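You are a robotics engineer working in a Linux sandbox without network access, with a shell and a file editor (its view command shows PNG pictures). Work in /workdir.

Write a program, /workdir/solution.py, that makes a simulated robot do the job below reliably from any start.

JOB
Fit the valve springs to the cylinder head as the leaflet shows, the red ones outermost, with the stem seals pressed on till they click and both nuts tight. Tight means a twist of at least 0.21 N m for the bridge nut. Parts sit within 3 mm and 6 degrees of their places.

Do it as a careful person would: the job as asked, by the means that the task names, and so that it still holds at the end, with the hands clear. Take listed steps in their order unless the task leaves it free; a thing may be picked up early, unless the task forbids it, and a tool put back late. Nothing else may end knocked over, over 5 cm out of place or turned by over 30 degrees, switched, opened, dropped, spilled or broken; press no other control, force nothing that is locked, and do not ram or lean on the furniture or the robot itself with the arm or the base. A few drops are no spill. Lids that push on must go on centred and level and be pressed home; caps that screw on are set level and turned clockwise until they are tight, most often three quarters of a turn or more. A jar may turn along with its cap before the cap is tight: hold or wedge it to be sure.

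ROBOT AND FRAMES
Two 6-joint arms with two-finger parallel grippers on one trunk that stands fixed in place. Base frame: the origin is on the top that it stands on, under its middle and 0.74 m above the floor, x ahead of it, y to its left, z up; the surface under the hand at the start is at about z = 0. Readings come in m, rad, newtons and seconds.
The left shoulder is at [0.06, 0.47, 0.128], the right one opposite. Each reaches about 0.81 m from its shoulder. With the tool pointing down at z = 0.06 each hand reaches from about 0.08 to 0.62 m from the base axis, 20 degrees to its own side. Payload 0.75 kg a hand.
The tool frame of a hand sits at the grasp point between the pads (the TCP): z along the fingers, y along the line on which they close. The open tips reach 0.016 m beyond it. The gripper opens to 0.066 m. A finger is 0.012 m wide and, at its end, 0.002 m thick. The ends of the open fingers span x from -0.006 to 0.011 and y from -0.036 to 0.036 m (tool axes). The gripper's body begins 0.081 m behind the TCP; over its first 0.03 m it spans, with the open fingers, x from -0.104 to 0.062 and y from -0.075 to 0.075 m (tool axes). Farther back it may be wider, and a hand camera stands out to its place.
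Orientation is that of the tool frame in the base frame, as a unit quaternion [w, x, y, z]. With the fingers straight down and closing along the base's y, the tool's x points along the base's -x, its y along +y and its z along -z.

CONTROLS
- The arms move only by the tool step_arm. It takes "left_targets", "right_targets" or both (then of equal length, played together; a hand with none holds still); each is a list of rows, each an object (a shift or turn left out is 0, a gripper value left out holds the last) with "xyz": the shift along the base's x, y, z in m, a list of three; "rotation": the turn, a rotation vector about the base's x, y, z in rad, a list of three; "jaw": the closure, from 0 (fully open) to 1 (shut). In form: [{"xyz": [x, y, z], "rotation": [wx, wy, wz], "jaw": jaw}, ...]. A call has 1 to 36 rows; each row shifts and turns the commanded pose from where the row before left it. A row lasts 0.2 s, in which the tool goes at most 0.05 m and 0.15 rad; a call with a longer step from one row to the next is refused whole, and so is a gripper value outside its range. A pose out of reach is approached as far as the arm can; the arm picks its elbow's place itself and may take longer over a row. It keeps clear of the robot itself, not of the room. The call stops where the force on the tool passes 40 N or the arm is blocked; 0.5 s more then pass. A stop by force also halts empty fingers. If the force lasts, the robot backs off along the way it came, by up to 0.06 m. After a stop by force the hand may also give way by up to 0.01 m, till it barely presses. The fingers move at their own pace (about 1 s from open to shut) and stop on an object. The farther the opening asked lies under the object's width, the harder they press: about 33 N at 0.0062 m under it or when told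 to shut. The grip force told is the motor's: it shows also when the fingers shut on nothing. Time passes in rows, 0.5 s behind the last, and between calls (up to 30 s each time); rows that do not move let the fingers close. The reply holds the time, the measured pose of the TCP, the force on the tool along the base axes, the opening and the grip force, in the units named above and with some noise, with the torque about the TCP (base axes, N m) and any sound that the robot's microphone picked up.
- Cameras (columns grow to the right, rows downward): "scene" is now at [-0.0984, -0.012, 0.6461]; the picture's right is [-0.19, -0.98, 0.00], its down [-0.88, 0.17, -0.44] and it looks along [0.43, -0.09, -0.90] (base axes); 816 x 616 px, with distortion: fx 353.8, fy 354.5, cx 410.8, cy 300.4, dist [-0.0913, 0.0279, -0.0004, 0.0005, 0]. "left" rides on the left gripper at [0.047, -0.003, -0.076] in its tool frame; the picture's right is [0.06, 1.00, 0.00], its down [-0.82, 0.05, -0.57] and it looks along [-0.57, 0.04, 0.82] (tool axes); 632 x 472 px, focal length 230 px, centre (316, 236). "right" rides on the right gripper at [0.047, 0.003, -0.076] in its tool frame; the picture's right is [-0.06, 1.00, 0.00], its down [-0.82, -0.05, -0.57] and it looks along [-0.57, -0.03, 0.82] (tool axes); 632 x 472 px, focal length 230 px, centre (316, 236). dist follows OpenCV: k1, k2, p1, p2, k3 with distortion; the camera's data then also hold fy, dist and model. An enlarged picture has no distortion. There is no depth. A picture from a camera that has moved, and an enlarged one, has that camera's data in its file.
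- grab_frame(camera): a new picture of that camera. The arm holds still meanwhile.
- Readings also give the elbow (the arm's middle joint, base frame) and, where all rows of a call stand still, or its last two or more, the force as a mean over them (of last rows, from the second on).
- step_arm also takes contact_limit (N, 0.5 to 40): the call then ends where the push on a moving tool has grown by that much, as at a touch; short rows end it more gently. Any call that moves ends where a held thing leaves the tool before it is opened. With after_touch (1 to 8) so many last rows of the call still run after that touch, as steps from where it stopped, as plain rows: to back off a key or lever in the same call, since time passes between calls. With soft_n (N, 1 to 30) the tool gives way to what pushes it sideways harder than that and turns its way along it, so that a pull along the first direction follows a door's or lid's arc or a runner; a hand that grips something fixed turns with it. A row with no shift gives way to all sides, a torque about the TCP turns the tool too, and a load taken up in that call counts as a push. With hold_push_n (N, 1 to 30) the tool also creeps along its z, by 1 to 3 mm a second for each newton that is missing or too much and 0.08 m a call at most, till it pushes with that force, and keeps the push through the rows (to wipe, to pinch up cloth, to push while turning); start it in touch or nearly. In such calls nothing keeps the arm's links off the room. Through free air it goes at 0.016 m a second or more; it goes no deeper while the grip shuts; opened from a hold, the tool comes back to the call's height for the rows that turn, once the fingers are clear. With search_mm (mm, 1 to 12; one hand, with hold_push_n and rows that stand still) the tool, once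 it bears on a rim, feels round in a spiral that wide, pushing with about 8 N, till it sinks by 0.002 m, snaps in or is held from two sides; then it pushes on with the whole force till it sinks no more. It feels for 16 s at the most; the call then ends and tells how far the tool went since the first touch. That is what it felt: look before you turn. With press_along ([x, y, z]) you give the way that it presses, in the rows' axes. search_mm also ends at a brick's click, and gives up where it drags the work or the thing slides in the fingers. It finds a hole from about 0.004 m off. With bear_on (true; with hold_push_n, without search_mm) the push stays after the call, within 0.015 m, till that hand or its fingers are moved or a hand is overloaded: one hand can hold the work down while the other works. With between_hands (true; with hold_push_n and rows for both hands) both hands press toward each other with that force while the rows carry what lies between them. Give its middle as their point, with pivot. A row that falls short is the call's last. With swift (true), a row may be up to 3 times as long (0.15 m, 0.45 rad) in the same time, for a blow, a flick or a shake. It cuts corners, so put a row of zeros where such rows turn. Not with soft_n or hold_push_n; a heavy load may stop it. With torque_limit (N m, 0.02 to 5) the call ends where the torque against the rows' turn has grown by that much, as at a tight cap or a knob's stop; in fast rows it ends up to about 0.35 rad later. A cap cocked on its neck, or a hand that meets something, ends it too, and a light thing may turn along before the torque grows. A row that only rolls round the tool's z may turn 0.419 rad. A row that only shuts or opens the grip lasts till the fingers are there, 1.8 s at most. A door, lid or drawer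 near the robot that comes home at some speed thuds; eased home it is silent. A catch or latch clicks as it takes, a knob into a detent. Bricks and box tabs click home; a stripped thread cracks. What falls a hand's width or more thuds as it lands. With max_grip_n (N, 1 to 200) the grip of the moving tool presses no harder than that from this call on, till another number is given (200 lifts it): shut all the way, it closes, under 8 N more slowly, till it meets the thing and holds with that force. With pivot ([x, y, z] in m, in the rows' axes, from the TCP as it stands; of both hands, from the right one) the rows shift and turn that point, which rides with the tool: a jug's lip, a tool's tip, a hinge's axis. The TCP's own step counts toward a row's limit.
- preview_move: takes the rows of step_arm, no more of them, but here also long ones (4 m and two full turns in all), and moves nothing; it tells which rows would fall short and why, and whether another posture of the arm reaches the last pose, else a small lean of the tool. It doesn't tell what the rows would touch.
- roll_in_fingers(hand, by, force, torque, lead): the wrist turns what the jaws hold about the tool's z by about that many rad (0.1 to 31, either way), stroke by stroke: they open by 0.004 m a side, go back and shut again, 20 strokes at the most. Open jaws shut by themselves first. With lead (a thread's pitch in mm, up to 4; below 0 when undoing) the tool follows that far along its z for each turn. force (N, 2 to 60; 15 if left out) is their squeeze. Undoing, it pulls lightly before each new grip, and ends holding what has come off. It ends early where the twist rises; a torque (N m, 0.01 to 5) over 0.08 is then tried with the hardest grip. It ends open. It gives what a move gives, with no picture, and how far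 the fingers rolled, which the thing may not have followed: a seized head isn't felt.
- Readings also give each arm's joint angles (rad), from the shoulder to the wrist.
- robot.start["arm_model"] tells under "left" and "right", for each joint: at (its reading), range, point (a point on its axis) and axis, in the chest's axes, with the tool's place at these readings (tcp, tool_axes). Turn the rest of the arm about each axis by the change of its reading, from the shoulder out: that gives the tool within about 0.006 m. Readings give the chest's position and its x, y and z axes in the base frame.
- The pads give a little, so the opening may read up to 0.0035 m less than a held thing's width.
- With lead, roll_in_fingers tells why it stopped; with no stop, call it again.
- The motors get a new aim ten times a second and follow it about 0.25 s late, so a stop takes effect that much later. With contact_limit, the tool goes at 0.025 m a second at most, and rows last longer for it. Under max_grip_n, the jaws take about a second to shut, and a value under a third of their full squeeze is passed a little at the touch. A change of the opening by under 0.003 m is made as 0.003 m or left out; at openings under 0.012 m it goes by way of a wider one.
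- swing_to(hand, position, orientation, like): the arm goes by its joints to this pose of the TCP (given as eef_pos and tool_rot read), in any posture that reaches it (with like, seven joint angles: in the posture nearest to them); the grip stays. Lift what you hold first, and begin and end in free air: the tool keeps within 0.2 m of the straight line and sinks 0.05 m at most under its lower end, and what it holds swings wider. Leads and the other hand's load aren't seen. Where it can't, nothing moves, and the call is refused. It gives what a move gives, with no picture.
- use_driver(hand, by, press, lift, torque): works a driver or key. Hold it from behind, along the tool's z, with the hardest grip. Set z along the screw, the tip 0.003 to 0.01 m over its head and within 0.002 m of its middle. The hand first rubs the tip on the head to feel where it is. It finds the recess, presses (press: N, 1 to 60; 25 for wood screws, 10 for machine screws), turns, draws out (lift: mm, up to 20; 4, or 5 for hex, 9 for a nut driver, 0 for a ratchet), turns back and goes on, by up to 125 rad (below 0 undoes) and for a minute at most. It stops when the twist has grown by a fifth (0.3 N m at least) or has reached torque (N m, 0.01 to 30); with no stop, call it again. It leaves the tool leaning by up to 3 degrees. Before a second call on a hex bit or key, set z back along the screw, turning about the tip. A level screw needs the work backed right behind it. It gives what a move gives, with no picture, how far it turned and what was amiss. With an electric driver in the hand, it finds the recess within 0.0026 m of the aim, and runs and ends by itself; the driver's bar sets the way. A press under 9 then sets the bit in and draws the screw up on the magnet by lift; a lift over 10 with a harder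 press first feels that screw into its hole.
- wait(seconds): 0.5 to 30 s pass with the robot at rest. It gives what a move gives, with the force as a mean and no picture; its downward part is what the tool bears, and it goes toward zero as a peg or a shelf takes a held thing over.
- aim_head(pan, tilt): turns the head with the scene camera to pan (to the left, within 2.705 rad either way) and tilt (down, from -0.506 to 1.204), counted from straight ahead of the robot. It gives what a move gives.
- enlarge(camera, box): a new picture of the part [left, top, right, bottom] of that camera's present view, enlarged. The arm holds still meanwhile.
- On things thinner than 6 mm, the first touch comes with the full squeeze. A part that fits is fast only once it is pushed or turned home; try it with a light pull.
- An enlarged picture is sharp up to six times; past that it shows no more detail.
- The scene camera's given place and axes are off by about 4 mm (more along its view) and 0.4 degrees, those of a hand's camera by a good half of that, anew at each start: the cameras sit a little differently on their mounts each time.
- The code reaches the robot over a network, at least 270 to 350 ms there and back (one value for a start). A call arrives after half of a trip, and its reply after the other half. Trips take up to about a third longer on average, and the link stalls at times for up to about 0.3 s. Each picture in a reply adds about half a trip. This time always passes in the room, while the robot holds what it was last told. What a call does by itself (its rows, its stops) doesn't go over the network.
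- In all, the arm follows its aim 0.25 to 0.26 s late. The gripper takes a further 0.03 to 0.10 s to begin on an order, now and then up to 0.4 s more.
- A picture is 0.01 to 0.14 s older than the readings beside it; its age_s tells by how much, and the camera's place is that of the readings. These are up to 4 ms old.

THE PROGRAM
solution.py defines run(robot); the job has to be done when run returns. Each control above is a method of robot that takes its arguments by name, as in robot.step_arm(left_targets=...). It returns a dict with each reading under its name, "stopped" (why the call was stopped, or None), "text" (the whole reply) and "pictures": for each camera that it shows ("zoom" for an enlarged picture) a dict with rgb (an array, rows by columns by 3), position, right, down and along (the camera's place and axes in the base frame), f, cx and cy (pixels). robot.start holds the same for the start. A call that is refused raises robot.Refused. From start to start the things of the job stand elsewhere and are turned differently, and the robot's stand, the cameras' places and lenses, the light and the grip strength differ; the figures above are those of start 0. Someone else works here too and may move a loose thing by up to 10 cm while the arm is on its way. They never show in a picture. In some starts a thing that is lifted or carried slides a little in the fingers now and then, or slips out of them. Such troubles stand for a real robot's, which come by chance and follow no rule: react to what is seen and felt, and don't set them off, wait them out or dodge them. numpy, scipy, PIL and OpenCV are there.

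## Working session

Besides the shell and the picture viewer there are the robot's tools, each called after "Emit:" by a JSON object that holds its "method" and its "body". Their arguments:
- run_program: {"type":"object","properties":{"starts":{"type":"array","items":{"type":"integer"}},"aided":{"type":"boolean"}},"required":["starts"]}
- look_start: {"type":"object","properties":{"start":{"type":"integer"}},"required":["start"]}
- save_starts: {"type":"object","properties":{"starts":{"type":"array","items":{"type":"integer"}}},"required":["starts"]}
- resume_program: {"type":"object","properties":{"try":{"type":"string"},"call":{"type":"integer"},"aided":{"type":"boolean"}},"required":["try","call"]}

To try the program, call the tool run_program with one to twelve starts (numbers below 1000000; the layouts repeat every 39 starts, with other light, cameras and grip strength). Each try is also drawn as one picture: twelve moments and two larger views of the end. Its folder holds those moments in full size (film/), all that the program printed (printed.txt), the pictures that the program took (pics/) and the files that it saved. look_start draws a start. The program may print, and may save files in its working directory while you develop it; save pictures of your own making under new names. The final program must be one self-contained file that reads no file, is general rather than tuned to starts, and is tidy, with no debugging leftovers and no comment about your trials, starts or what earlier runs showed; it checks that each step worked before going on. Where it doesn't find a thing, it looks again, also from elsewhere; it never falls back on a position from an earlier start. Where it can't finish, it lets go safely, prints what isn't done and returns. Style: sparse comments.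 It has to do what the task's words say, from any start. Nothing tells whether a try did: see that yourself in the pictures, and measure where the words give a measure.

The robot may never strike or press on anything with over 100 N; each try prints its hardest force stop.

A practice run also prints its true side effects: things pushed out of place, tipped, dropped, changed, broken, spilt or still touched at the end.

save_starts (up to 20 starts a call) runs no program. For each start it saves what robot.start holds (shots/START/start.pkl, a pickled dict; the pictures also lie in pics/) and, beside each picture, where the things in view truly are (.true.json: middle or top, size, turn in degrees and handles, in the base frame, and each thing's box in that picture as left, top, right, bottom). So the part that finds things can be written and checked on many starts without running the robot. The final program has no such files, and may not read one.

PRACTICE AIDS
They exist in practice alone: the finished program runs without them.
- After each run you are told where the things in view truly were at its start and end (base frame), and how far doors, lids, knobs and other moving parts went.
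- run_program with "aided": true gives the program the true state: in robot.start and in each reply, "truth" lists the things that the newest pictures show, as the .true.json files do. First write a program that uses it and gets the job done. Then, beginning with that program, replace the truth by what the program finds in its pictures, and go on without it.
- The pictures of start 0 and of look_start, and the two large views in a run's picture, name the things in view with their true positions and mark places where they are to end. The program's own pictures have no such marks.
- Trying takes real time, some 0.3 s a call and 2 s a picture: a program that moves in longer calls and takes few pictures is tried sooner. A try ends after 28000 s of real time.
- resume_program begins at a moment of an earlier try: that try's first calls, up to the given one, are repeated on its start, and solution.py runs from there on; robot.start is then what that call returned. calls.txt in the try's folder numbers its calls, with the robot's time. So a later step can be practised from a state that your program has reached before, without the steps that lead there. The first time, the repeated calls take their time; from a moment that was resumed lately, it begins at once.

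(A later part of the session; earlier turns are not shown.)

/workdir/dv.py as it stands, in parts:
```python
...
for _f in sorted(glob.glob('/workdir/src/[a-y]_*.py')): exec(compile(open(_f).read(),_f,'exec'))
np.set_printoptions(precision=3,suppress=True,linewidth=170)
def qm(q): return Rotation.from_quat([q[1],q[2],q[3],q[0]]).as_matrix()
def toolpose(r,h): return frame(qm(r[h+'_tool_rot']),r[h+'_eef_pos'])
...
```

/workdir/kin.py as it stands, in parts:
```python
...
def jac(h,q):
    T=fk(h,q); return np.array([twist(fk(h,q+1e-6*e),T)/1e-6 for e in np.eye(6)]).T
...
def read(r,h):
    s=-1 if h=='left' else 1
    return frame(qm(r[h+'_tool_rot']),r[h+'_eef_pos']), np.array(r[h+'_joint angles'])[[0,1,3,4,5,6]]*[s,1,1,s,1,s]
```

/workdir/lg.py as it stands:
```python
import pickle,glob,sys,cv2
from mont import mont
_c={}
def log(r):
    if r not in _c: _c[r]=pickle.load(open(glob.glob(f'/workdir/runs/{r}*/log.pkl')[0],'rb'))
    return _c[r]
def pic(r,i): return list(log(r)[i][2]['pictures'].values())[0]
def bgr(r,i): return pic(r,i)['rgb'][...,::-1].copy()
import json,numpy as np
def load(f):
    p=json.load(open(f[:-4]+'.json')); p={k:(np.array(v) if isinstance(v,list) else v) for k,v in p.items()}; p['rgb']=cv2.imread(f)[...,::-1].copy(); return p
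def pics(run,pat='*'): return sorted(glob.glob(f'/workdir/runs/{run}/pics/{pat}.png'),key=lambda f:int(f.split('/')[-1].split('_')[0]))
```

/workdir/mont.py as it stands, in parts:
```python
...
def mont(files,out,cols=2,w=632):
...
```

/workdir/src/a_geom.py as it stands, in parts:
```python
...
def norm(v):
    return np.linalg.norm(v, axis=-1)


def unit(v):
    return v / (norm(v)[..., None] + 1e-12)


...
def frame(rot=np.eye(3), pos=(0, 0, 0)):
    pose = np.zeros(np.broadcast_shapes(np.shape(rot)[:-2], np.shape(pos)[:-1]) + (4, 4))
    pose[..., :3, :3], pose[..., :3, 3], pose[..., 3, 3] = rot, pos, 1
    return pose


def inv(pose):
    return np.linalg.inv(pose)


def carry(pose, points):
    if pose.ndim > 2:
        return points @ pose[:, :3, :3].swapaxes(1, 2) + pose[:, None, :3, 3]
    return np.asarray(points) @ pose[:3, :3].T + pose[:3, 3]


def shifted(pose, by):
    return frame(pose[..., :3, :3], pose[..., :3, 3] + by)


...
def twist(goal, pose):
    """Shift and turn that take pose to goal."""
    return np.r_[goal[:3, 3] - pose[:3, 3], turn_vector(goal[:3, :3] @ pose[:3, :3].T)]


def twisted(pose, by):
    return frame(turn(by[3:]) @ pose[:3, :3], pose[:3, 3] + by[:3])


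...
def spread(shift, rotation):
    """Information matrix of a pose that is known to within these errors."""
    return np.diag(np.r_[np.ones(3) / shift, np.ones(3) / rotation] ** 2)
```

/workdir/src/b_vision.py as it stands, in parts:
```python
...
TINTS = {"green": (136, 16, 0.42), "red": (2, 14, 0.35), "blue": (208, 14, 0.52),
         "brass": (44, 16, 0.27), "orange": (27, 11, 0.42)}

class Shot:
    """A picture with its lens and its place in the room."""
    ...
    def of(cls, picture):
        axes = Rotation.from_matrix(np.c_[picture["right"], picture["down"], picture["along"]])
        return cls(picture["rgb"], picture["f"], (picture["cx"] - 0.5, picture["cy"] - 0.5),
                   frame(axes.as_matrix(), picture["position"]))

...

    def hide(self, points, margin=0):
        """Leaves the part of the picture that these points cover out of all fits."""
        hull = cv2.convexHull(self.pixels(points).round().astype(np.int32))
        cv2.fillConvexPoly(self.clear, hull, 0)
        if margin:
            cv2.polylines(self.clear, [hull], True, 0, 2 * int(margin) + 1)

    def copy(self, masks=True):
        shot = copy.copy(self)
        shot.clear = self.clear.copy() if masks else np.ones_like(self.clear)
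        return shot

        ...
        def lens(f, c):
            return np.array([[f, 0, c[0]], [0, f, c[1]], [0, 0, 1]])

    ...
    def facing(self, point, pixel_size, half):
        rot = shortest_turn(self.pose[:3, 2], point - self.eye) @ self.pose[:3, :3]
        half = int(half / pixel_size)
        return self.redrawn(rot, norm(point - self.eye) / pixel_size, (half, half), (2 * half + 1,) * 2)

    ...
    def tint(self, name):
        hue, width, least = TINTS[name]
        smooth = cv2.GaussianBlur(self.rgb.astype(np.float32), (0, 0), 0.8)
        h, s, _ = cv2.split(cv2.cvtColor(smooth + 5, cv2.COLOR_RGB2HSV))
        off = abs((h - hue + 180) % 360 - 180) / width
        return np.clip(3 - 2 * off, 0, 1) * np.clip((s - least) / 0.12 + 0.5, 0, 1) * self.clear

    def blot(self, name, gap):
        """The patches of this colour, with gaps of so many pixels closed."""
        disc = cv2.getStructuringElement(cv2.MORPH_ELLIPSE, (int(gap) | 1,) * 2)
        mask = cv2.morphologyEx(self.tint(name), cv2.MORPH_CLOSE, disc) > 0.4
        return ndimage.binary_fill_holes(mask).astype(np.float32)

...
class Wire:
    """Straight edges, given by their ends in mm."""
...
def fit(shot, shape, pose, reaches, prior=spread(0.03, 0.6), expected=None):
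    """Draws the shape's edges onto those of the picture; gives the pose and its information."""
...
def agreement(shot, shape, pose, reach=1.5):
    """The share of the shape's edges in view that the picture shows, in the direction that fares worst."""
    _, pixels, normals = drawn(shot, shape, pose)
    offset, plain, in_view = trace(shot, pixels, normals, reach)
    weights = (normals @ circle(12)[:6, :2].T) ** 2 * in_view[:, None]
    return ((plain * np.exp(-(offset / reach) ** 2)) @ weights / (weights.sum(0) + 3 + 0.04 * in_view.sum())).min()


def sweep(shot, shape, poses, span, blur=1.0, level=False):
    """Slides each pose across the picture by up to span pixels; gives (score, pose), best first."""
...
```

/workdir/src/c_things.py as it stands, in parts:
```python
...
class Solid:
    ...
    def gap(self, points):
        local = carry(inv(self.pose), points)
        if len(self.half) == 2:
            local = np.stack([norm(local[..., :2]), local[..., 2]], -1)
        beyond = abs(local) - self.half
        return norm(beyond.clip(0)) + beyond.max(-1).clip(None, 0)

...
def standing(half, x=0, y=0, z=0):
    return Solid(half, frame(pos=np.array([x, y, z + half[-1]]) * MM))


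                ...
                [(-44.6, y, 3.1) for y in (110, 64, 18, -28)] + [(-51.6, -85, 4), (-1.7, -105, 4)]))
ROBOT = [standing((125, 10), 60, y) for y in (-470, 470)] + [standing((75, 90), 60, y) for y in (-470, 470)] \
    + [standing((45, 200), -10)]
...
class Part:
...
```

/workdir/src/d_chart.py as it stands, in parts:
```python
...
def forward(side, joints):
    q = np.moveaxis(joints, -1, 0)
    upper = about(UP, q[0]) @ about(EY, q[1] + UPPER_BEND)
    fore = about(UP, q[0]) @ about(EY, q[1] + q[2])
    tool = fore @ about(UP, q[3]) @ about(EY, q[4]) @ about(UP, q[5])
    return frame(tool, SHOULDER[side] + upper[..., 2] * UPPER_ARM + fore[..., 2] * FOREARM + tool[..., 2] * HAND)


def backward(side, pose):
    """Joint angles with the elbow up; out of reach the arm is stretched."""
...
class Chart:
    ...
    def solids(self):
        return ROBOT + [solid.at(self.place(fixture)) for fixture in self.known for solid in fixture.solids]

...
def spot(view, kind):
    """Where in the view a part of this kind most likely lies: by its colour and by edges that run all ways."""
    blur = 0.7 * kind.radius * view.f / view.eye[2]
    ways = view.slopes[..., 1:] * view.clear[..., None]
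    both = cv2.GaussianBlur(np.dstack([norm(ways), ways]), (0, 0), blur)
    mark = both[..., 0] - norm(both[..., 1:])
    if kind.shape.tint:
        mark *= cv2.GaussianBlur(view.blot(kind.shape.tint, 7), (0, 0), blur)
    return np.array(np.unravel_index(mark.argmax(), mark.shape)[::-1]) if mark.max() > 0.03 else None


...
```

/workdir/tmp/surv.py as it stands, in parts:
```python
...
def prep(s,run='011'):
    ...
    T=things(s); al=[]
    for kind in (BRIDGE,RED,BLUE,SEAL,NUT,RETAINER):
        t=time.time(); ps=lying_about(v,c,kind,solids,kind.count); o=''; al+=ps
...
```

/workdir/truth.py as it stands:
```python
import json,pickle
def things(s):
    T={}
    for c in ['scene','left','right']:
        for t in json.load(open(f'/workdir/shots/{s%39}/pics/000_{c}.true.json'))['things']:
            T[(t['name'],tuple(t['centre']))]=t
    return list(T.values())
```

View /workdir/tmp/m.png

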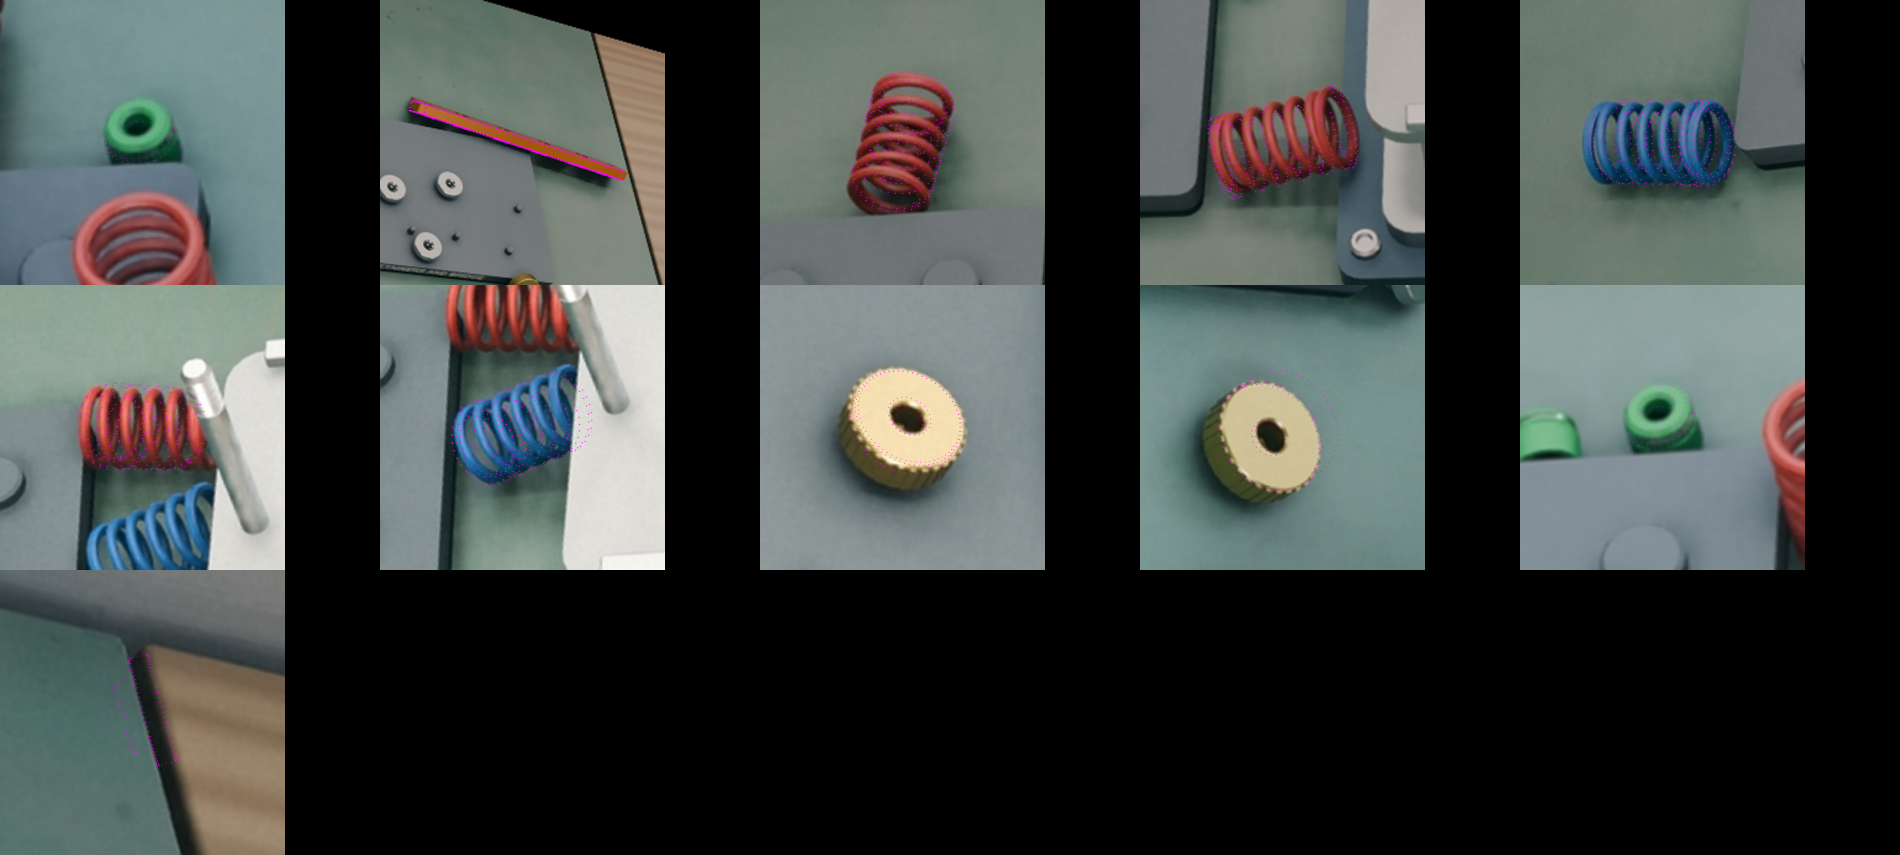

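```bash
cd /workdir; sed -i 's/"brass": (44, 16, 0.27)/"brass": (47, 17, 0.18)/' src/b_vision.py; sed -i 's/for kind in (BRIDGE,RED,BLUE,SEAL,NUT,RETAINER)/for kind in (BRIDGE,NUT,RETAINER)/' tmp/surv.py;  ./py tmp/surv.py 1 3 4 6 7 10; ./py - <<'E'
from dv import *
import kin
# friction data: list the calls of one friction run
L=log('007_start0'); print(len(L))
for l in L[:14]: print(l[0],str(l[1])[:150],l[3])
print(L[5][2]['text'][:600])
E
```

```text
 1 brid 2.2s 0.44  | nut 2.8s 0.15 0.12  | reta 1.9s 0.47 0.46 0.44 0.41  | 
 3 brid 2.2s 0.50  | nut 2.3s 0.38 0.36  | reta 2.1s 0.47 0.47 0.46 0.43  | 
 4 brid 2.2s 0.52  | nut 2.0s 0.38 0.36  | reta 2.2s 0.46 0.43 0.25 0.14  (0.14 514mm +9z 60!6) | 
 6 brid 2.3s 0.51  | nut 2.1s 0.33  | reta 2.2s 0.48 0.46 0.46 0.17  (0.17 471mm +4z 0!160) | 
 7 brid 2.4s 0.45  | nut 2.3s 0.34 0.15  | reta 2.1s 0.47 0.45 0.44 0.44  | 
 10 brid 2.4s 0.47  | nut 2.2s 0.39  | reta 1.8s 0.47 0.46 0.45 0.44  | Traceback (most recent call last):
  File "<stdin>", line 4, in <module>
  File "/workdir/lg.py", line 5, in log
    if r not in _c: _c[r]=pickle.load(open(glob.glob(f'/workdir/runs/{r}*/log.pkl')[0],'rb'))
                                           ~~~~~~~~~~~~~~~~~~~~~~~~~~~~~~~~~~~~~~~~^^^
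IndexError: list index out of range
```

```bash
cd /workdir; cat > tmp/t3.py <<'E'
from dv import *
from truth import things
sys.path.insert(0,'tmp')
from surv import prep
ims=[]
for s in (1,6,10):
    ch,v,o=prep(s)
    for t in things(s):
        if 'nut' in t['name']:
            w=v.facing(np.array(t['centre']),0.3*MM,0.035); ims+=[w.rgb[...,::-1],cv2.cvtColor((w.tint('brass')*255).astype('u1'),cv2.COLOR_GRAY2BGR)]; print(w.rgb[110,105],w.rgb[100,125])
mont(ims,'tmp/m.png',6,280)
E
./py tmp/t3.py; ls runs/007_start0
```

```text
[201 197 171] [200 197 170]
[200 197 172] [199 196 170]
[206 195 155] [34 31 18]
[205 193 151] [29 33 22]
[187 172 128] [189 169 124]
[198 178 138] [50 50 29]
calls.txt
film
film.png
id.pkl
pics
printed.txt
solution.py
```

View /workdir/tmp/m.png

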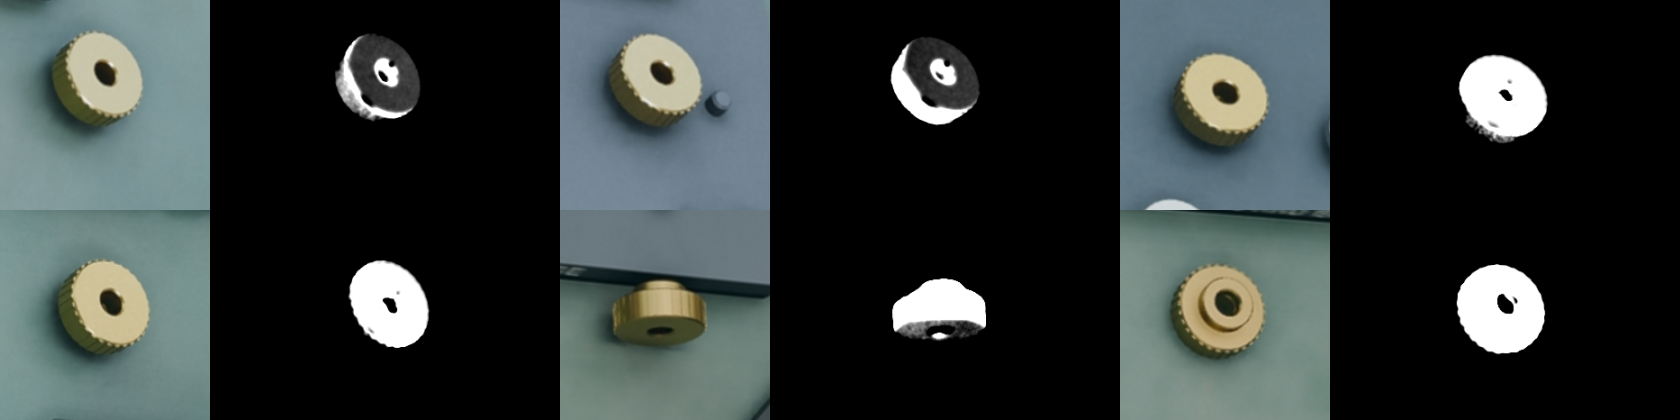

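```bash
cd /workdir; sed -i 's/"brass": (47, 17, 0.18)/"brass": (52, 22, 0.14)/' src/b_vision.py; python3 - <<'E'
p='/workdir/src/d_chart.py'; s=open(p).read()
s=s.replace('''        mark *= cv2.GaussianBlur(view.blot(kind.shape.tint, 7), (0, 0), blur)
''','''        blot = view.blot(kind.shape.tint, 7)
        mark *= cv2.GaussianBlur(blot, (0, 0), blur) - cv2.GaussianBlur(blot, (0, 0), 2.5 * blur)
''').replace("if mark.max() > 0.03","if mark.max() > 0.02")
open(p,'w').write(s)
E
sed -i 's/for kind in (BRIDGE,NUT,RETAINER)/for kind in (BRIDGE,RED,BLUE,SEAL,NUT,RETAINER)/' tmp/surv.py;  ./py tmp/surv.py 1 4 6 7 10 11; cat runs/007_start0/solution.py | tail -32
```

```text
 1 brid 2.5s 0.44  | red  1.7s 0.29 0.17  | blue 1.9s 0.33 0.29  | seal 2.1s 0.31 0.30 0.19 0.18  (0.19  6mm +13z 0) | nut 1.1s 0.37 0.35  | reta 1.4s 0.47 0.46 0.44 0.41  | 
 4 brid 2.5s 0.52  | red  1.6s 0.27 0.07  (0.07  3mm +10z 90!36) | blue 1.6s 0.27 0.11  (0.11  4mm +10z 67!53) | seal 1.9s 0.37 0.33 0.30 0.25  | nut 1.0s 0.39 0.37  | reta 2.3s 0.46 0.43 0.25 0.13  (0.13 328mm -1z 32!49) | 
 6 brid 2.3s 0.49  | red  1.9s 0.32 0.30  | blue 1.7s 0.29 0.14  | seal 1.6s 0.38 0.27 0.26 0.19  | nut 0.8s 0.38 0.37  | reta 1.4s 0.48 0.46 0.46 0.42  | 
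 7 brid 2.4s 0.45  | red  1.8s 0.25 0.15  | blue 1.6s 0.20 0.17  | seal 2.2s 0.18 0.18 0.14 0.05  (0.14 14mm +14z 0) (0.05 14mm +16z 92!130) | nut 0.8s 0.37 0.35  | reta 1.1s 0.47 0.45 0.44 0.44  | 
 10 brid 2.4s 0.47  | red  1.7s 0.25 0.17  | blue 1.9s 0.30 0.16  | seal 2.0s 0.36 0.33 0.29 0.16  | nut 1.0s 0.41 0.28  | reta 1.2s 0.47 0.46 0.45 0.44  | 
 11 brid 2.5s 0.53  | red  1.8s 0.32 0.22  | blue 1.7s 0.35 0.32  | seal 1.8s 0.35 0.23 0.23 0.21  | nut 0.8s 0.38 0.37  | reta 2.3s 0.50 0.49 0.46 0.14  (0.14 295mm +5z 0!49) | def ik(h,T):
    w=T[:3,3]-T[:3,2]*WRIST-sh(h); r=np.hypot(w[0],w[1]); d=np.linalg.norm(w)
    q1=np.arctan2(w[1],w[0]); el=np.arccos(np.clip((d*d-UPPER**2-FORE**2)/(2*UPPER*FORE),-1,1))
    a=np.arctan2(r,w[2])-np.arctan2(FORE*np.sin(el),UPPER+FORE*np.cos(el))
    M=(Rz(q1)@Ry(a+el)).T@T[:3,:3]
    return np.array([q1,a-BEND,el+BEND,np.arctan2(M[1,2],M[0,2]),np.arccos(M[2,2]),np.arctan2(M[2,1],-M[2,0])])
def jac(h,q):
    T=fk(h,q); return np.array([twist(fk(h,q+1e-6*e),T)/1e-6 for e in np.eye(6)]).T
def qm(q): return Rotation.from_quat([q[1],q[2],q[3],q[0]]).as_matrix()
def read(r,h):
    s=-1 if h=='left' else 1
    return frame(qm(r[h+'_tool_rot']),r[h+'_eef_pos']), np.array(r[h+'_joint angles'])[[0,1,3,4,5,6]]*[s,1,1,s,1,s]
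def run(robot):
    d=Dev(robot); rng=np.random.default_rng(0); out=[]
    for h,s in (('right',-1),('left',1)):
        c=read(robot.start,h)[0]; c=frame(DOWN,c[:3,3]+[0,0,0.006])
        def send(Ts):
            nonlocal c
            rows=[]
            for T in Ts:
                t=twist(T,c); rows.append({'xyz':t[:3].tolist(),'rotation':t[3:].tolist()}); c=T
            r=d.call('step_arm',**{h+'_targets':rows})
            T,q=read(r,h); out.append((h,d.tag,ik(h,c),ik(h,T),q,r[h+'_wrist_force'],r[h+'_torque'],d.log[-1][4]))
        def move(T):
            t=twist(T,c); n=int(max(1,np.ceil(np.linalg.norm(t[:3])/0.04),np.ceil(np.linalg.norm(t[3:])/0.13))); c0=c
            send([twisted(c0,t*(i+1)/n) for i in range(n)])
        for p,w in (([0.28,0.3*s,0.2],[0,0,0]),([0.22,0.42*s,0.11],[0,0,0]),([0.38,0.3*s,0.12],[0.4*s*-1,0,0.5]),([0.27,0.02*s,0.19],[0,0,0]),([0.27,0.0,0.2],[-0.45*s,0,0]),([0.15,0.25*s,0.2],[0,0,0]),([0.1,0.2*s,0.08],[0,0,0]),([0.25,0.35*s,0.25],[0,0,0])):
            d.tag='move'; move(frame(turn(w)@DOWN,p)); q0=ik(h,c)
            for sg in (1,-1,1,-1):
                d.tag='w%d'%sg; qa=ik(h,c); qb=q0+sg*0.025*np.array([1,1,-1,1,1,1])
                send([fk(h,qa+(qb-qa)*f) for f in (0.4,0.7,0.9,1,1)])
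    pickle.dump(out,open('id.pkl','wb'))
```

```bash
cd /workdir; cat > tmp/fr.py <<'E'
from dv import *
for s in range(4):
  D=pickle.load(open(f'runs/007_start{s}/id.pkl','rb'))
  for h in ('right','left'):
    d=[x for x in D if x[0]==h]; rows=[]
    for i in range(0,len(d),5):
        g=d[i+1:i+5]; lag=np.array([x[2]-x[3] for x in g]); sg=np.array([1,-1,1,-1])[:,None]*np.array([1,1,-1,1,1,1])
        q=np.mean([x[3] for x in g],0); e=UPPER_ARM*np.sin(q[1]+UPPER_BEND); f=FOREARM*np.sin(q[1]+q[2])
        rows.append(np.r_[e,f,lag.mean(0)*1e3,(lag*sg).mean(0)*1e3,(lag-lag.mean(0)-sg*(lag*sg).mean(0)).std(0)*1e3*1.41])
    rows=np.array(rows)
    if s==0 and h=='right': print(rows.round(2))
    A=np.c_[np.ones(len(rows)),rows[:,:2]]
    c=np.linalg.lstsq(A,rows[:,[3,4,9,10]],rcond=None)[0]; print(s,h,'sag2',c[:,0].round(0),'sag3',c[:,1].round(0),'band2',c[:,2].round(0),'band',rows[:,8:14].mean(0).round(1),'noise',np.sqrt((rows[:,14:]**2).mean(0)).round(1))
E
./py tmp/fr.py
```

```text
[[ -0.02   0.3    2.57  -1.37   1.59  -0.96 -16.93  12.46   4.76   5.25   8.09   0.58   4.62   5.28   0.76   0.56   3.59   1.42   4.5    0.68]
 [ -0.12   0.28   5.88   8.56   4.55  -3.48 -23.31  17.8    0.29   2.97   6.39   4.42   0.86  -0.11   1.68   4.13   0.61   2.11   2.85   1.08]
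 [  0.08   0.27   2.29  -6.09   1.23   3.07 -16.86   3.78   5.81  10.21   9.24   2.93   5.06   5.81   0.55   3.03   6.64   1.26   6.14   2.03]
 [  0.2    0.3    0.11 -18.06   4.31  -0.82 -14.2    9.22   4.95  12.35   7.58   2.66   1.72   4.31   2.37   1.56   2.11   0.93   0.86   3.27]
 [  0.14   0.3    0.93 -14.34   0.92   1.95 -14.23   6.47   5.57  12.17   7.51   1.54   1.47   2.92   2.01   2.66   2.47   4.05   1.61   6.91]
 [ -0.06   0.3    3.3   -0.29   6.42  -2.45 -20.54  12.77   3.47   5.43   7.77   3.18   2.17   1.69   2.41   0.91   2.59   1.55   2.66   3.95]
 [  0.01   0.26  -0.35   6.39  -0.9    1.01 -20.02  10.41   3.27   6.28   6.64   2.02   1.09   1.31   4.51   3.63   5.26   2.62   4.99   4.95]
 [ -0.07   0.3    5.13  -6.86  10.7   -2.93 -17.74  13.63   7.61   5.43   7.66   1.14   3.59   2.34   3.09   2.64   1.62   1.06   2.02   2.99]]
0 right sag2 [  85.  -64. -303.] sag3 [-39. -16. 148.] band2 [ 3. 31. 14.] band [4.5 7.5 7.6 2.3 2.6 2.9] noise [2.5 2.7 3.6 2.1 3.6 3.8]
0 left sag2 [-26. -61.  62.] sag3 [  25.   -3. -148.] band2 [ 6. 24.  4.] band [3.3 7.3 7.1 2.7 1.5 5. ] noise [3.  2.5 3.  2.6 2.1 3.8]
1 right sag2 [ 2890.  -378. -9566.] sag3 [-2247.  -674.  6935.] band2 [  51.  -28. -107.] band [ -9.2  20.7  19.8  19.2   2.5 -15.3] noise [7.  3.9 2.6 2.6 3.  5.4]
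1 left sag2 [ 15. -58. -83.] sag3 [-3.  2. -8.] band2 [ 14.  24. -22.] band [4.7 8.5 7.7 2.9 2.2 4.4] noise [3.2 2.6 3.2 2.9 3.5 4.9]
2 right sag2 [  66.  -59. -231.] sag3 [-15. -28.  45.] band2 [-8. 17. 54.] band [4.7 8.3 8.2 2.9 2.4 2.8] noise [2.9 2.7 3.4 1.6 3.1 4. ]
2 left sag2 [-11. -61.  17.] sag3 [  2.  -9. -50.] band2 [ 0. 27. 26.] band [5.  8.1 8.5 2.5 2.2 4.8] noise [2.9 2.9 4.  3.2 3.1 2.6]
3 right sag2 [  19.  -59. -118.] sag3 [-16.  28.  48.] band2 [-0. 35. 27.] band [4.5 8.2 8.7 2.5 2.3 5.5] noise [2.1 2.  2.2 2.2 2.8 1.9]
3 left sag2 [-18. -63.  15.] sag3 [ 17.  18. -99.] band2 [ 1. 27. 22.] band [4.6 7.6 9.  2.4 1.7 4.3] noise [3.2 2.2 2.7 2.5 2.6 5. ]
```

```bash
cd /workdir; cat > tmp/fr2.py <<'E'
from dv import *
import kin
for s in (0,2,3):
  D=pickle.load(open(f'runs/007_start{s}/id.pkl','rb'))
  for h in ('right','left'):
    d=[x for x in D if x[0]==h]; X=[];Y=[];Z=[]
    for i in range(0,len(d),5):
        g=d[i+1:i+5]; lag=np.array([x[2]-x[3] for x in g]); tau=np.array([kin.jac(h,x[3]).T@np.r_[x[5],x[6]] for x in g]); sg=np.array([1,-1,1,-1])[:,None]*np.array([1,1,-1,1,1,1])
        X.append((lag*sg).mean(0)); Y.append((tau*sg).mean(0)); Z.append(tau.mean(0))
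    X=np.array(X);Y=np.array(Y); print(s,h,'tau band',Y.mean(0).round(2),'K',(Y.mean(0)/X.mean(0)).round(0),'mean',np.mean(Z,0).round(2),'sd',Y.std(0).round(2))
    if s==0 and h=='right': print(Y.round(2))
E
./py tmp/fr2.py
```

```text
0 right tau band [-0.04  0.2  -1.22 -0.16  0.69 -0.04] K [  -9.   26. -160.  -68.  267.  -15.] mean [ 0.02  0.15  0.12 -0.02 -0.01 -0.01] sd [0.12 0.13 0.28 0.06 0.33 0.01]
[[-0.08  0.2  -1.27 -0.11  0.6  -0.04]
 [-0.09  0.22 -0.96 -0.2   0.35 -0.04]
 [ 0.15  0.12 -1.19 -0.26  0.69 -0.05]
 [-0.14  0.43 -1.69 -0.12  1.34 -0.05]
 [ 0.14  0.28 -1.59 -0.14  1.08 -0.03]
 [-0.09  0.08 -0.98 -0.14  0.49 -0.05]
 [-0.01 -0.01 -0.87 -0.06  0.52 -0.03]
 [-0.21  0.24 -1.16 -0.23  0.42 -0.06]]
0 left tau band [-0.18  0.23 -1.34 -0.12  0.77 -0.05] K [ -56.   31. -188.  -45.  505.  -11.] mean [ 0.04  0.15  0.02  0.   -0.08 -0.01] sd [0.2  0.12 0.27 0.04 0.33 0.02]
2 right tau band [-0.05  0.19 -1.26 -0.19  0.74 -0.05] K [ -12.   23. -154.  -65.  304.  -18.] mean [-0.04  0.07  0.   -0.03 -0.05  0.01] sd [0.13 0.15 0.29 0.05 0.29 0.01]
2 left tau band [-0.18  0.21 -1.35 -0.14  0.76 -0.06] K [ -35.   26. -160.  -55.  347.  -12.] mean [ 0.07  0.18  0.07  0.03 -0.05  0.  ] sd [0.11 0.1  0.22 0.09 0.31 0.01]
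3 right tau band [-0.03  0.25 -1.36 -0.17  0.75 -0.05] K [  -7.   31. -156.  -66.  322.  -10.] mean [-0.01  0.09 -0.04 -0.01 -0.1   0.01] sd [0.1  0.15 0.26 0.06 0.33 0.02]
3 left tau band [-0.18  0.26 -1.43 -0.12  0.8  -0.05] K [ -39.   34. -159.  -51.  482.  -12.] mean [ 0.03  0.09  0.02  0.   -0.03 -0.  ] sd [0.1  0.11 0.27 0.09 0.35 0.02]
```

```bash
cd /workdir; cat > tmp/fr2.py <<'E'
from dv import *
import kin
for s in (0,2,3):
  D=pickle.load(open(f'runs/007_start{s}/id.pkl','rb'))
  for h in ('right','left'):
    d=[x for x in D if x[0]==h]; A=[];B=[];A2=[];B2=[]; sg0=np.array([1,1,-1,1,1,1])
    for i in range(0,len(d),5):
        g=d[i+1:i+5]; W=np.mean([np.r_[x[5],x[6]]*k for x,k in zip(g,(1,-1,1,-1))],0); M=np.linalg.inv(kin.jac(h,g[0][3])).T*sg0
        A.append(M[:3]);B.append(W[:3]);A2.append(M[3:]);B2.append(W[3:])
    A=np.vstack(A);B=np.concatenate(B); c=np.linalg.lstsq(A,B,rcond=None)[0]; T=np.vstack(A2)@c
    print(s,h,c.round(2),'res',(A@c-B).std().round(2),B.std().round(2),'torque scale',(T@np.concatenate(B2)/(T@T)).round(2))
    if s==0 and h=='right': print(B.reshape(-1,3).round(1).T)
E
./py tmp/fr2.py
```

```text
0 right [-0.06 -0.37 -0.62 -0.3   0.02 -0.07] res 0.45 1.44 torque scale 0.06
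[[-2.4 -1.7 -3.4 -2.6 -2.5 -0.5 -0.2 -1.4]
 [-2.4 -1.4 -1.5 -6.5 -4.9 -2.8 -2.9 -2.3]
 [-1.9 -1.5 -0.3 -1.7 -1.3 -1.4  0.3 -2.7]]
0 left [-0.1  -0.83 -0.24  0.3  -0.4  -0.  ] res 0.42 2.64 torque scale 0.01
2 right [-0.04 -0.57 -0.43  0.22 -0.12 -0.12] res 0.56 1.46 torque scale 0.02
2 left [-0.05 -0.15 -0.94  0.13  0.29 -0.1 ] res 0.45 2.66 torque scale 0.05
3 right [-0.44 -0.37 -0.71 -0.01  0.    0.34] res 0.35 1.56 torque scale 0.02
3 left [ 0.06 -0.64 -0.49 -0.55 -0.2  -0.2 ] res 0.4 2.8 torque scale 0.05
```

```bash
cd /workdir; cat > src/e_arm.py <<'E'


# ---------------------------------------------------------------- the arms

class Trouble(Exception):
    """A step that did not work and may be tried again."""


OPEN, TIP = 66 * MM, 15.8 * MM
LOWEST = np.array([-2.6, -1.5, 0.5, -2.4, 0.3, -2.85])
HIGHEST = np.array([2.6, 1.15, 2.8, 2.4, 2.1, 2.85])


def finger(back, across, out, half_width):
    """A point of the finger on the +y side: back from its tip, across and out from 0 to 1; in mm."""
    near, far = -1.5 - 0.36 * back, 8.5 + 0.19 * back + 0.9 * min(max(back - 44, 0), 11)
    inner, outer = 0.1 * back, min(1.6 + 0.467 * back, 27)
    return near + across * (far - near), half_width + inner + out * (outer - inner), TIP / MM - back


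def fingers(width, backs=(0, 3, 7, 12, 18, 25, 34, 44, 56, 70, 85)):
    one = [finger(back, across, out, width / 2 / MM) for back in backs
           for across, out in ((0, 0), (1, 0), (0, 1), (0.5, 1), (1, 1), (0, 0.5), (1, 0.5))]
    return np.r_[one, np.multiply(one, (1, -1, 1))] * MM


def finger_edges(width):
    ends = [((0, 0, 0), (0, 1, 0)), ((1, 0, 0), (38, 0, 0)), ((1, 1, 1), (28, 1, 1)), ((1, 1, 0), (28, 1, 0))]
    lines = np.array([[finger(*end, width / 2 / MM) for end in pair] for pair in ends])
    return Wire(np.r_[lines, lines * (1, -1, 1)], 1.5 * MM)


BODY = np.array([(x, y, -78) for x in (-30, 0, 32, 65) for y in (-78, -52, -26, 0, 26, 52, 78)]
                + [(x, y, -125) for x in (-30, 18, 65) for y in (-78, -26, 26, 78)]
                + [(x, y, z) for x in (-65, -107) for y in (-30, 0, 30) for z in (-102, -130, -160)]
                + [(x, y, z) for x, y in ((-45, 0), (45, 0), (0, -45), (0, 45)) for z in (-170, -220)]) * MM


def clearance(solids, poses, points):
    """For each pose, how near these points of the tool come to the solids or the table (up to 3 cm)."""
    cloud = carry(poses, points).astype(np.float32)
    gaps = np.minimum(cloud[..., 2] + MM, 0.03)
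    for solid in solids:
        corners = solid.corners
        low, high = corners.min(0) - 0.03, corners.max(0) + 0.03
        near = (cloud[..., 2] < high[2]) & (cloud[..., 1] > low[1]) & (cloud[..., 1] < high[1]) \
            & (cloud[..., 0] > low[0]) & (cloud[..., 0] < high[0])
        gaps[near] = np.minimum(gaps[near], solid.gap(cloud[near]) + solid.loose * MM)
    return gaps.min(1)


def eased(count):
    return (1 - np.cos(np.arange(1, count + 1) * np.pi / count)) / 2


class Arm:
    """Poses given to an arm and read from it are the tool's true ones, as far as the chart knows."""

    def __init__(self, robot, side, chart):
        self.robot, self.side, self.chart = robot, side, chart
        self.read(robot.start)
        self.lens = Shot.of(robot.start["pictures"][side])
        self.mount = self.told_mount = inv(forward(side, self.joints)) @ self.lens.pose
        self.aim = self.joints + self.lag(self.joints, 0)
        self.held = None

    def read(self, reply):
        w, x, y, z = reply[self.side + "_tool_rot"]
        self.joints = backward(self.side, frame(Rotation.from_quat((x, y, z, w)).as_matrix(), reply[self.side + "_eef_pos"]))
        self.width, self.force = reply[self.side + "_grip_width"], np.array(reply[self.side + "_wrist_force"])
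        return reply

    @property
    def pose(self):
        return forward(self.side, self.joints + self.chart[self.side])

    @property
    def load(self):
        return Part(self.held.kind, self.pose @ self.held.pose)

    def lag(self, joints, sides):
        """How far the joints stay behind their aims: by their weight, and by friction on the side they came from."""
        out = UPPER_ARM * np.sin(joints[..., 1:2] + UPPER_BEND) * np.eye(6)[1]
        return sides * (np.array([4.2, 6.5, 7.5, 2.3, 2, 3.8]) * 1e-3 + 0.026 * out) - 0.06 * out - (0, 0.008, 0.003, 0, 0, 0)

    def strain(self, poses):
        """0 for an easy posture, more near the arm's limits, infinite beyond them."""
        q = backward(self.side, poses) - self.chart[self.side]
        room = np.minimum(q - LOWEST, HIGHEST - q).min(-1)
        room = np.minimum(room, np.maximum(1.9 - abs(q[..., 5]), 1.45 - q[..., 4]))
        return np.where(room < 0, np.inf, (1 - room / 0.3).clip(0) ** 2)

    def rows(self, path):
        targets = np.r_[[self.joints] * 4, path - self.chart[self.side]]
        sides = ((targets[4:] - targets[:-4]) / 0.0015).clip(-1, 1)
        aims = targets[4:] + self.lag(targets[4:], sides)
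        poses, rows = forward(self.side, np.r_[[self.aim], aims]), []
        for step in map(twist, poses[1:], poses):
            count = int(max(norm(step[:3]) / 0.048, norm(step[3:]) / 0.145)) + 1
            rows += [{"xyz": (step[:3] / count).tolist(), "rotation": (step[3:] / count).tolist()}] * count
        return rows, aims[-1], sides[-1]

    def step(self, rows, **options):
        return self.read(self.robot.step_arm(**{self.side + "_targets": rows}, **options))

    def play(self, path, trust=1.0, **options):
        """Runs through the joint angles, a row each, then mends the idea of where the aim is; gives why it stopped."""
        rows, aim, sides = self.rows(path)
        for first in range(0, len(rows), 36):
            stopped = self.step(rows[first:first + 36], **options)["stopped"]
            if stopped:
                self.aim = self.joints + self.lag(self.joints, 0)
                return stopped
        least, most = (self.joints + self.lag(self.joints, np.where(abs(sides) < 1, end, sides)) for end in (-1, 1))
        self.aim = aim + trust * (aim.clip(least, most) - aim)

    def timed(self, path, pace):
        """The joint path, as rows that start and end gently and go at most about pace a row."""
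        poses = forward(self.side, path)
        steps = np.array(list(map(twist, poses[1:], poses)))
        way = np.r_[0, np.cumsum(np.maximum(norm(steps[:, :3]) / pace, norm(steps[:, 3:]) / 0.14) + 1e-6)]
        ticks = eased(int(1.5 * way[-1]) + 2) * way[-1]
        return np.transpose([np.interp(ticks, way, column) for column in path.T])

    def line(self, goal, pace=0.012):
        start = self.pose
        poses = np.array([twisted(start, twist(goal, start) * k / 8) for k in range(9)])
        return self.timed(backward(self.side, poses), pace)

    def go(self, path, trust=1.0, **options):
        stopped = self.play(path, trust, **options)
        if stopped:
            raise Trouble(f"the {self.side} arm was stopped: {stopped}")

    def slide(self, goal, pace=0.012, **options):
        self.go(self.line(self.drawn_in(goal), pace), **options)

    def drawn_in(self, poses):
        """The poses, moved level toward the shoulder as far as it takes to reach them."""
        wrist = poses[..., :3, 3] - poses[..., :3, 2] * HAND - SHOULDER[self.side]
        over = norm(wrist[..., :2]) - np.sqrt((0.599 ** 2 - wrist[..., 2] ** 2).clip(0.01))
        return shifted(poses, -unit(wrist * (1, 1, 0)) * over.clip(0)[..., None])

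    def outline(self, width=None):
        points = [fingers(self.width if width is None else width), BODY]
        return np.vstack(points + ([self.held.hull] if self.held else []))

    def travel(self, goal, solids):
        """To the goal by way of the joints, and just high enough to clear the solids."""
        ends = self.joints + self.chart[self.side], backward(self.side, goal)
        poses = forward(self.side, np.linspace(*ends, 41))
        lift, points = np.zeros(len(poses)), self.outline()
        for _ in range(30):
            short = (0.018 - clearance(solids, self.drawn_in(shifted(poses, lift[:, None] * UP)), points)).clip(0, 0.03)
            if short.max() < 2 * MM:
                break
            lift += short * 1.2
        lift = np.maximum(lift, ndimage.gaussian_filter1d(ndimage.maximum_filter1d(lift, 7), 1.5, mode="nearest"))
        legs = [shifted(poses[0], np.linspace(0, lift[0], 6)[:, None] * UP), shifted(poses, lift[:, None] * UP),
                shifted(poses[-1], np.linspace(lift[-1], 0, 6)[:, None] * UP)]
        self.go(np.vstack([self.timed(backward(self.side, self.drawn_in(leg)), pace)
                           for leg, pace, rise in zip(legs, (0.025, 0.042, 0.02), (lift[0], 1, lift[-1])) if rise > MM]))

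    def settle(self, goal, point, within, height=1.5 * MM, tries=8):
        """Corrects until this point of the tool is that near to where the goal has it, sideways and in height."""
        for attempt in range(tries + 1):
            miss = carry(goal, point) - carry(self.pose, point)
            if norm(miss[..., :2]).max() < within * (1 + 0.1 * attempt) and abs(miss[..., 2]).max() < height:
                return True
            if attempt < tries:
                self.go(self.line(goal), trust=0.6)
        return False

    def jaws(self, width, **options):
        self.step([{"jaw": float(np.clip(1 - width / OPEN, 0, 1))}], **options)

    def eye(self, reading):
        return forward(self.side, reading + self.chart[self.side]) @ self.mount

    def look(self, points=None):
        """A picture from the hand, enlarged to these points if any are given."""
        if points is None:
            picture = self.robot.grab_frame(camera=self.side)["pictures"][self.side]
        else:
            self.lens.pose = self.pose @ self.mount
            box = self.lens.box(points)
            picture = self.robot.enlarge(camera=self.side, box=box)["pictures"]["zoom"]
        shot = Shot.of(picture)
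        self.joints = backward(self.side, shot.pose @ inv(self.told_mount))
        shot.pose = self.pose @ self.mount
        return shot

    def past_fingers(self, shot):
        """A copy of the picture in which the fingers and what they hold are left out."""
        shot = shot.copy()
        for backs in ((0, 44), (44, 56, 80)):
            for points in np.split(carry(self.pose, fingers(self.width, backs)), 2):
                shot.hide(points, shot.f * 0.012)
        if self.held:
            shot.hide(self.load.hull, shot.f * 0.02)
        return shot

    def find_fingers(self):
        """Sets the camera's mount by where it shows the fingers."""
        self.jaws(0.036)
        shape = finger_edges(self.width)
        shot = self.look(carry(self.pose, shape.points * 1.2))
        ray = unit(self.pose[:3, 3] - shot.eye)
        view = shot.facing(self.pose[:3, 3], 0.35 * MM, 0.055)
        pose = sweep(view, shape, [shifted(self.pose, ray * d * MM) for d in range(-6, 7, 2)], 20)[0][1]
        pose, _ = fit(shot, shape, frame(self.pose[:3, :3], pose[:3, 3]), (5, 3, 2, 2), spread(2 * MM, 0.003))
        note("fingers", self.side, agreement(shot, shape, pose), twist(pose, self.pose) * 1000)  #dev
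        if agreement(shot, shape, pose) < 0.4:
            return False
        self.mount = inv(pose) @ shot.pose
        return True
E
python3 - <<'E'
p='/workdir/src/b_vision.py'; s=open(p).read()
s=s.replace('''    def hide(self''','''    def box(self, points):
        """The smallest part of the picture, of the picture's shape, that shows these points."""
        size = np.array(self.rgb.shape[1::-1])
        pixels = self.pixels(points).clip(0, size)
        half = size / 2 * np.clip((np.ptp(pixels, axis=0) / size).max(), 1 / 6, 0.99)
        middle = ((pixels.min(0) + pixels.max(0)) / 2).clip(half, size - half)
        return np.r_[middle - half, middle + half].clip(0).tolist()

    def hide(self''').replace("hull = cv2.convexHull(self.pixels(points).round().astype(np.int32))","hull = cv2.convexHull(self.pixels(points).clip(-2e4, 2e4).round().astype(np.int32))")
open(p,'w').write(s)
p='/workdir/src/c_things.py'; s=open(p).read()
s=s.replace("standing((125, 10), 60, y)","standing((112, 10), 60, y)")
open(p,'w').write(s)
p='/workdir/dv.py'; s=open(p).read()
s=s.replace("np.set_printoptions","def note(*a): print(*a)\nnp.set_printoptions",1)
open(p,'w').write(s)
E
cat > tmp/t4.py <<'E'
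from dv import *
ims=[]
for r in ('010_start10','010_start31','010_start33','010_start2'):
  for h in ('right','left'):
    o=''
    for i,l in enumerate(log(r)):
        if isinstance(l[3],tuple) and l[3][0]=='jaw' and l[3][1]==h and l[2]['pictures'] and l[3][2]<1:
            shot=Shot.of(list(l[2]['pictures'].values())[0]); T=toolpose(l[5],h); w=l[5][h+'_grip_width']; shape=finger_edges(w)
            if shot.f<300: continue
            ray=unit(T[:3,3]-shot.eye); view=shot.facing(T[:3,3],0.35*MM,0.055)
            pose=sweep(view,shape,[shifted(T,ray*d*MM) for d in range(-6,7,2)],20)[0][1]
            pose,_=fit(shot,shape,frame(T[:3,:3],pose[:3,3]),(5,3,2,2),spread(2*MM,0.003))
            o+=' w%.0f %.2f %s'%(w*1e3,agreement(shot,shape,pose),((inv(T)@pose)[:3,3]*1e3).round(1))
    print(r,h,o)
E
./py tmp/t4.py
```

```text
010_start10 right  w66 0.75 [-3.8  0.5  3.9] w46 0.72 [-4.   0.3  4.1] w26 0.69 [-4.   0.8  3.5] w13 0.68 [-4.4  0.9  4.6]
010_start10 left 
010_start31 right  w66 0.78 [ 2.9 -0.1 -0.4] w46 0.77 [ 2.9 -0.  -0.6] w26 0.72 [ 2.9  0.  -0.7] w13 0.73 [ 2.8  0.2 -0.9]
010_start31 left 
010_start33 right  w66 0.72 [-2.8 -2.6  2.7] w46 0.73 [-2.8 -2.6  3.1] w26 0.70 [-2.7 -2.4  2.6] w13 0.68 [-3.1 -2.5  3.4]
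010_start33 left 
010_start2 right  w66 0.78 [ 0.6  2.5 -1.2] w46 0.75 [ 0.1  2.6 -1.2] w26 0.70 [ 0.1  2.3 -0.7] w13 0.71 [-0.1  2.6 -0.8]
010_start2 left 
```

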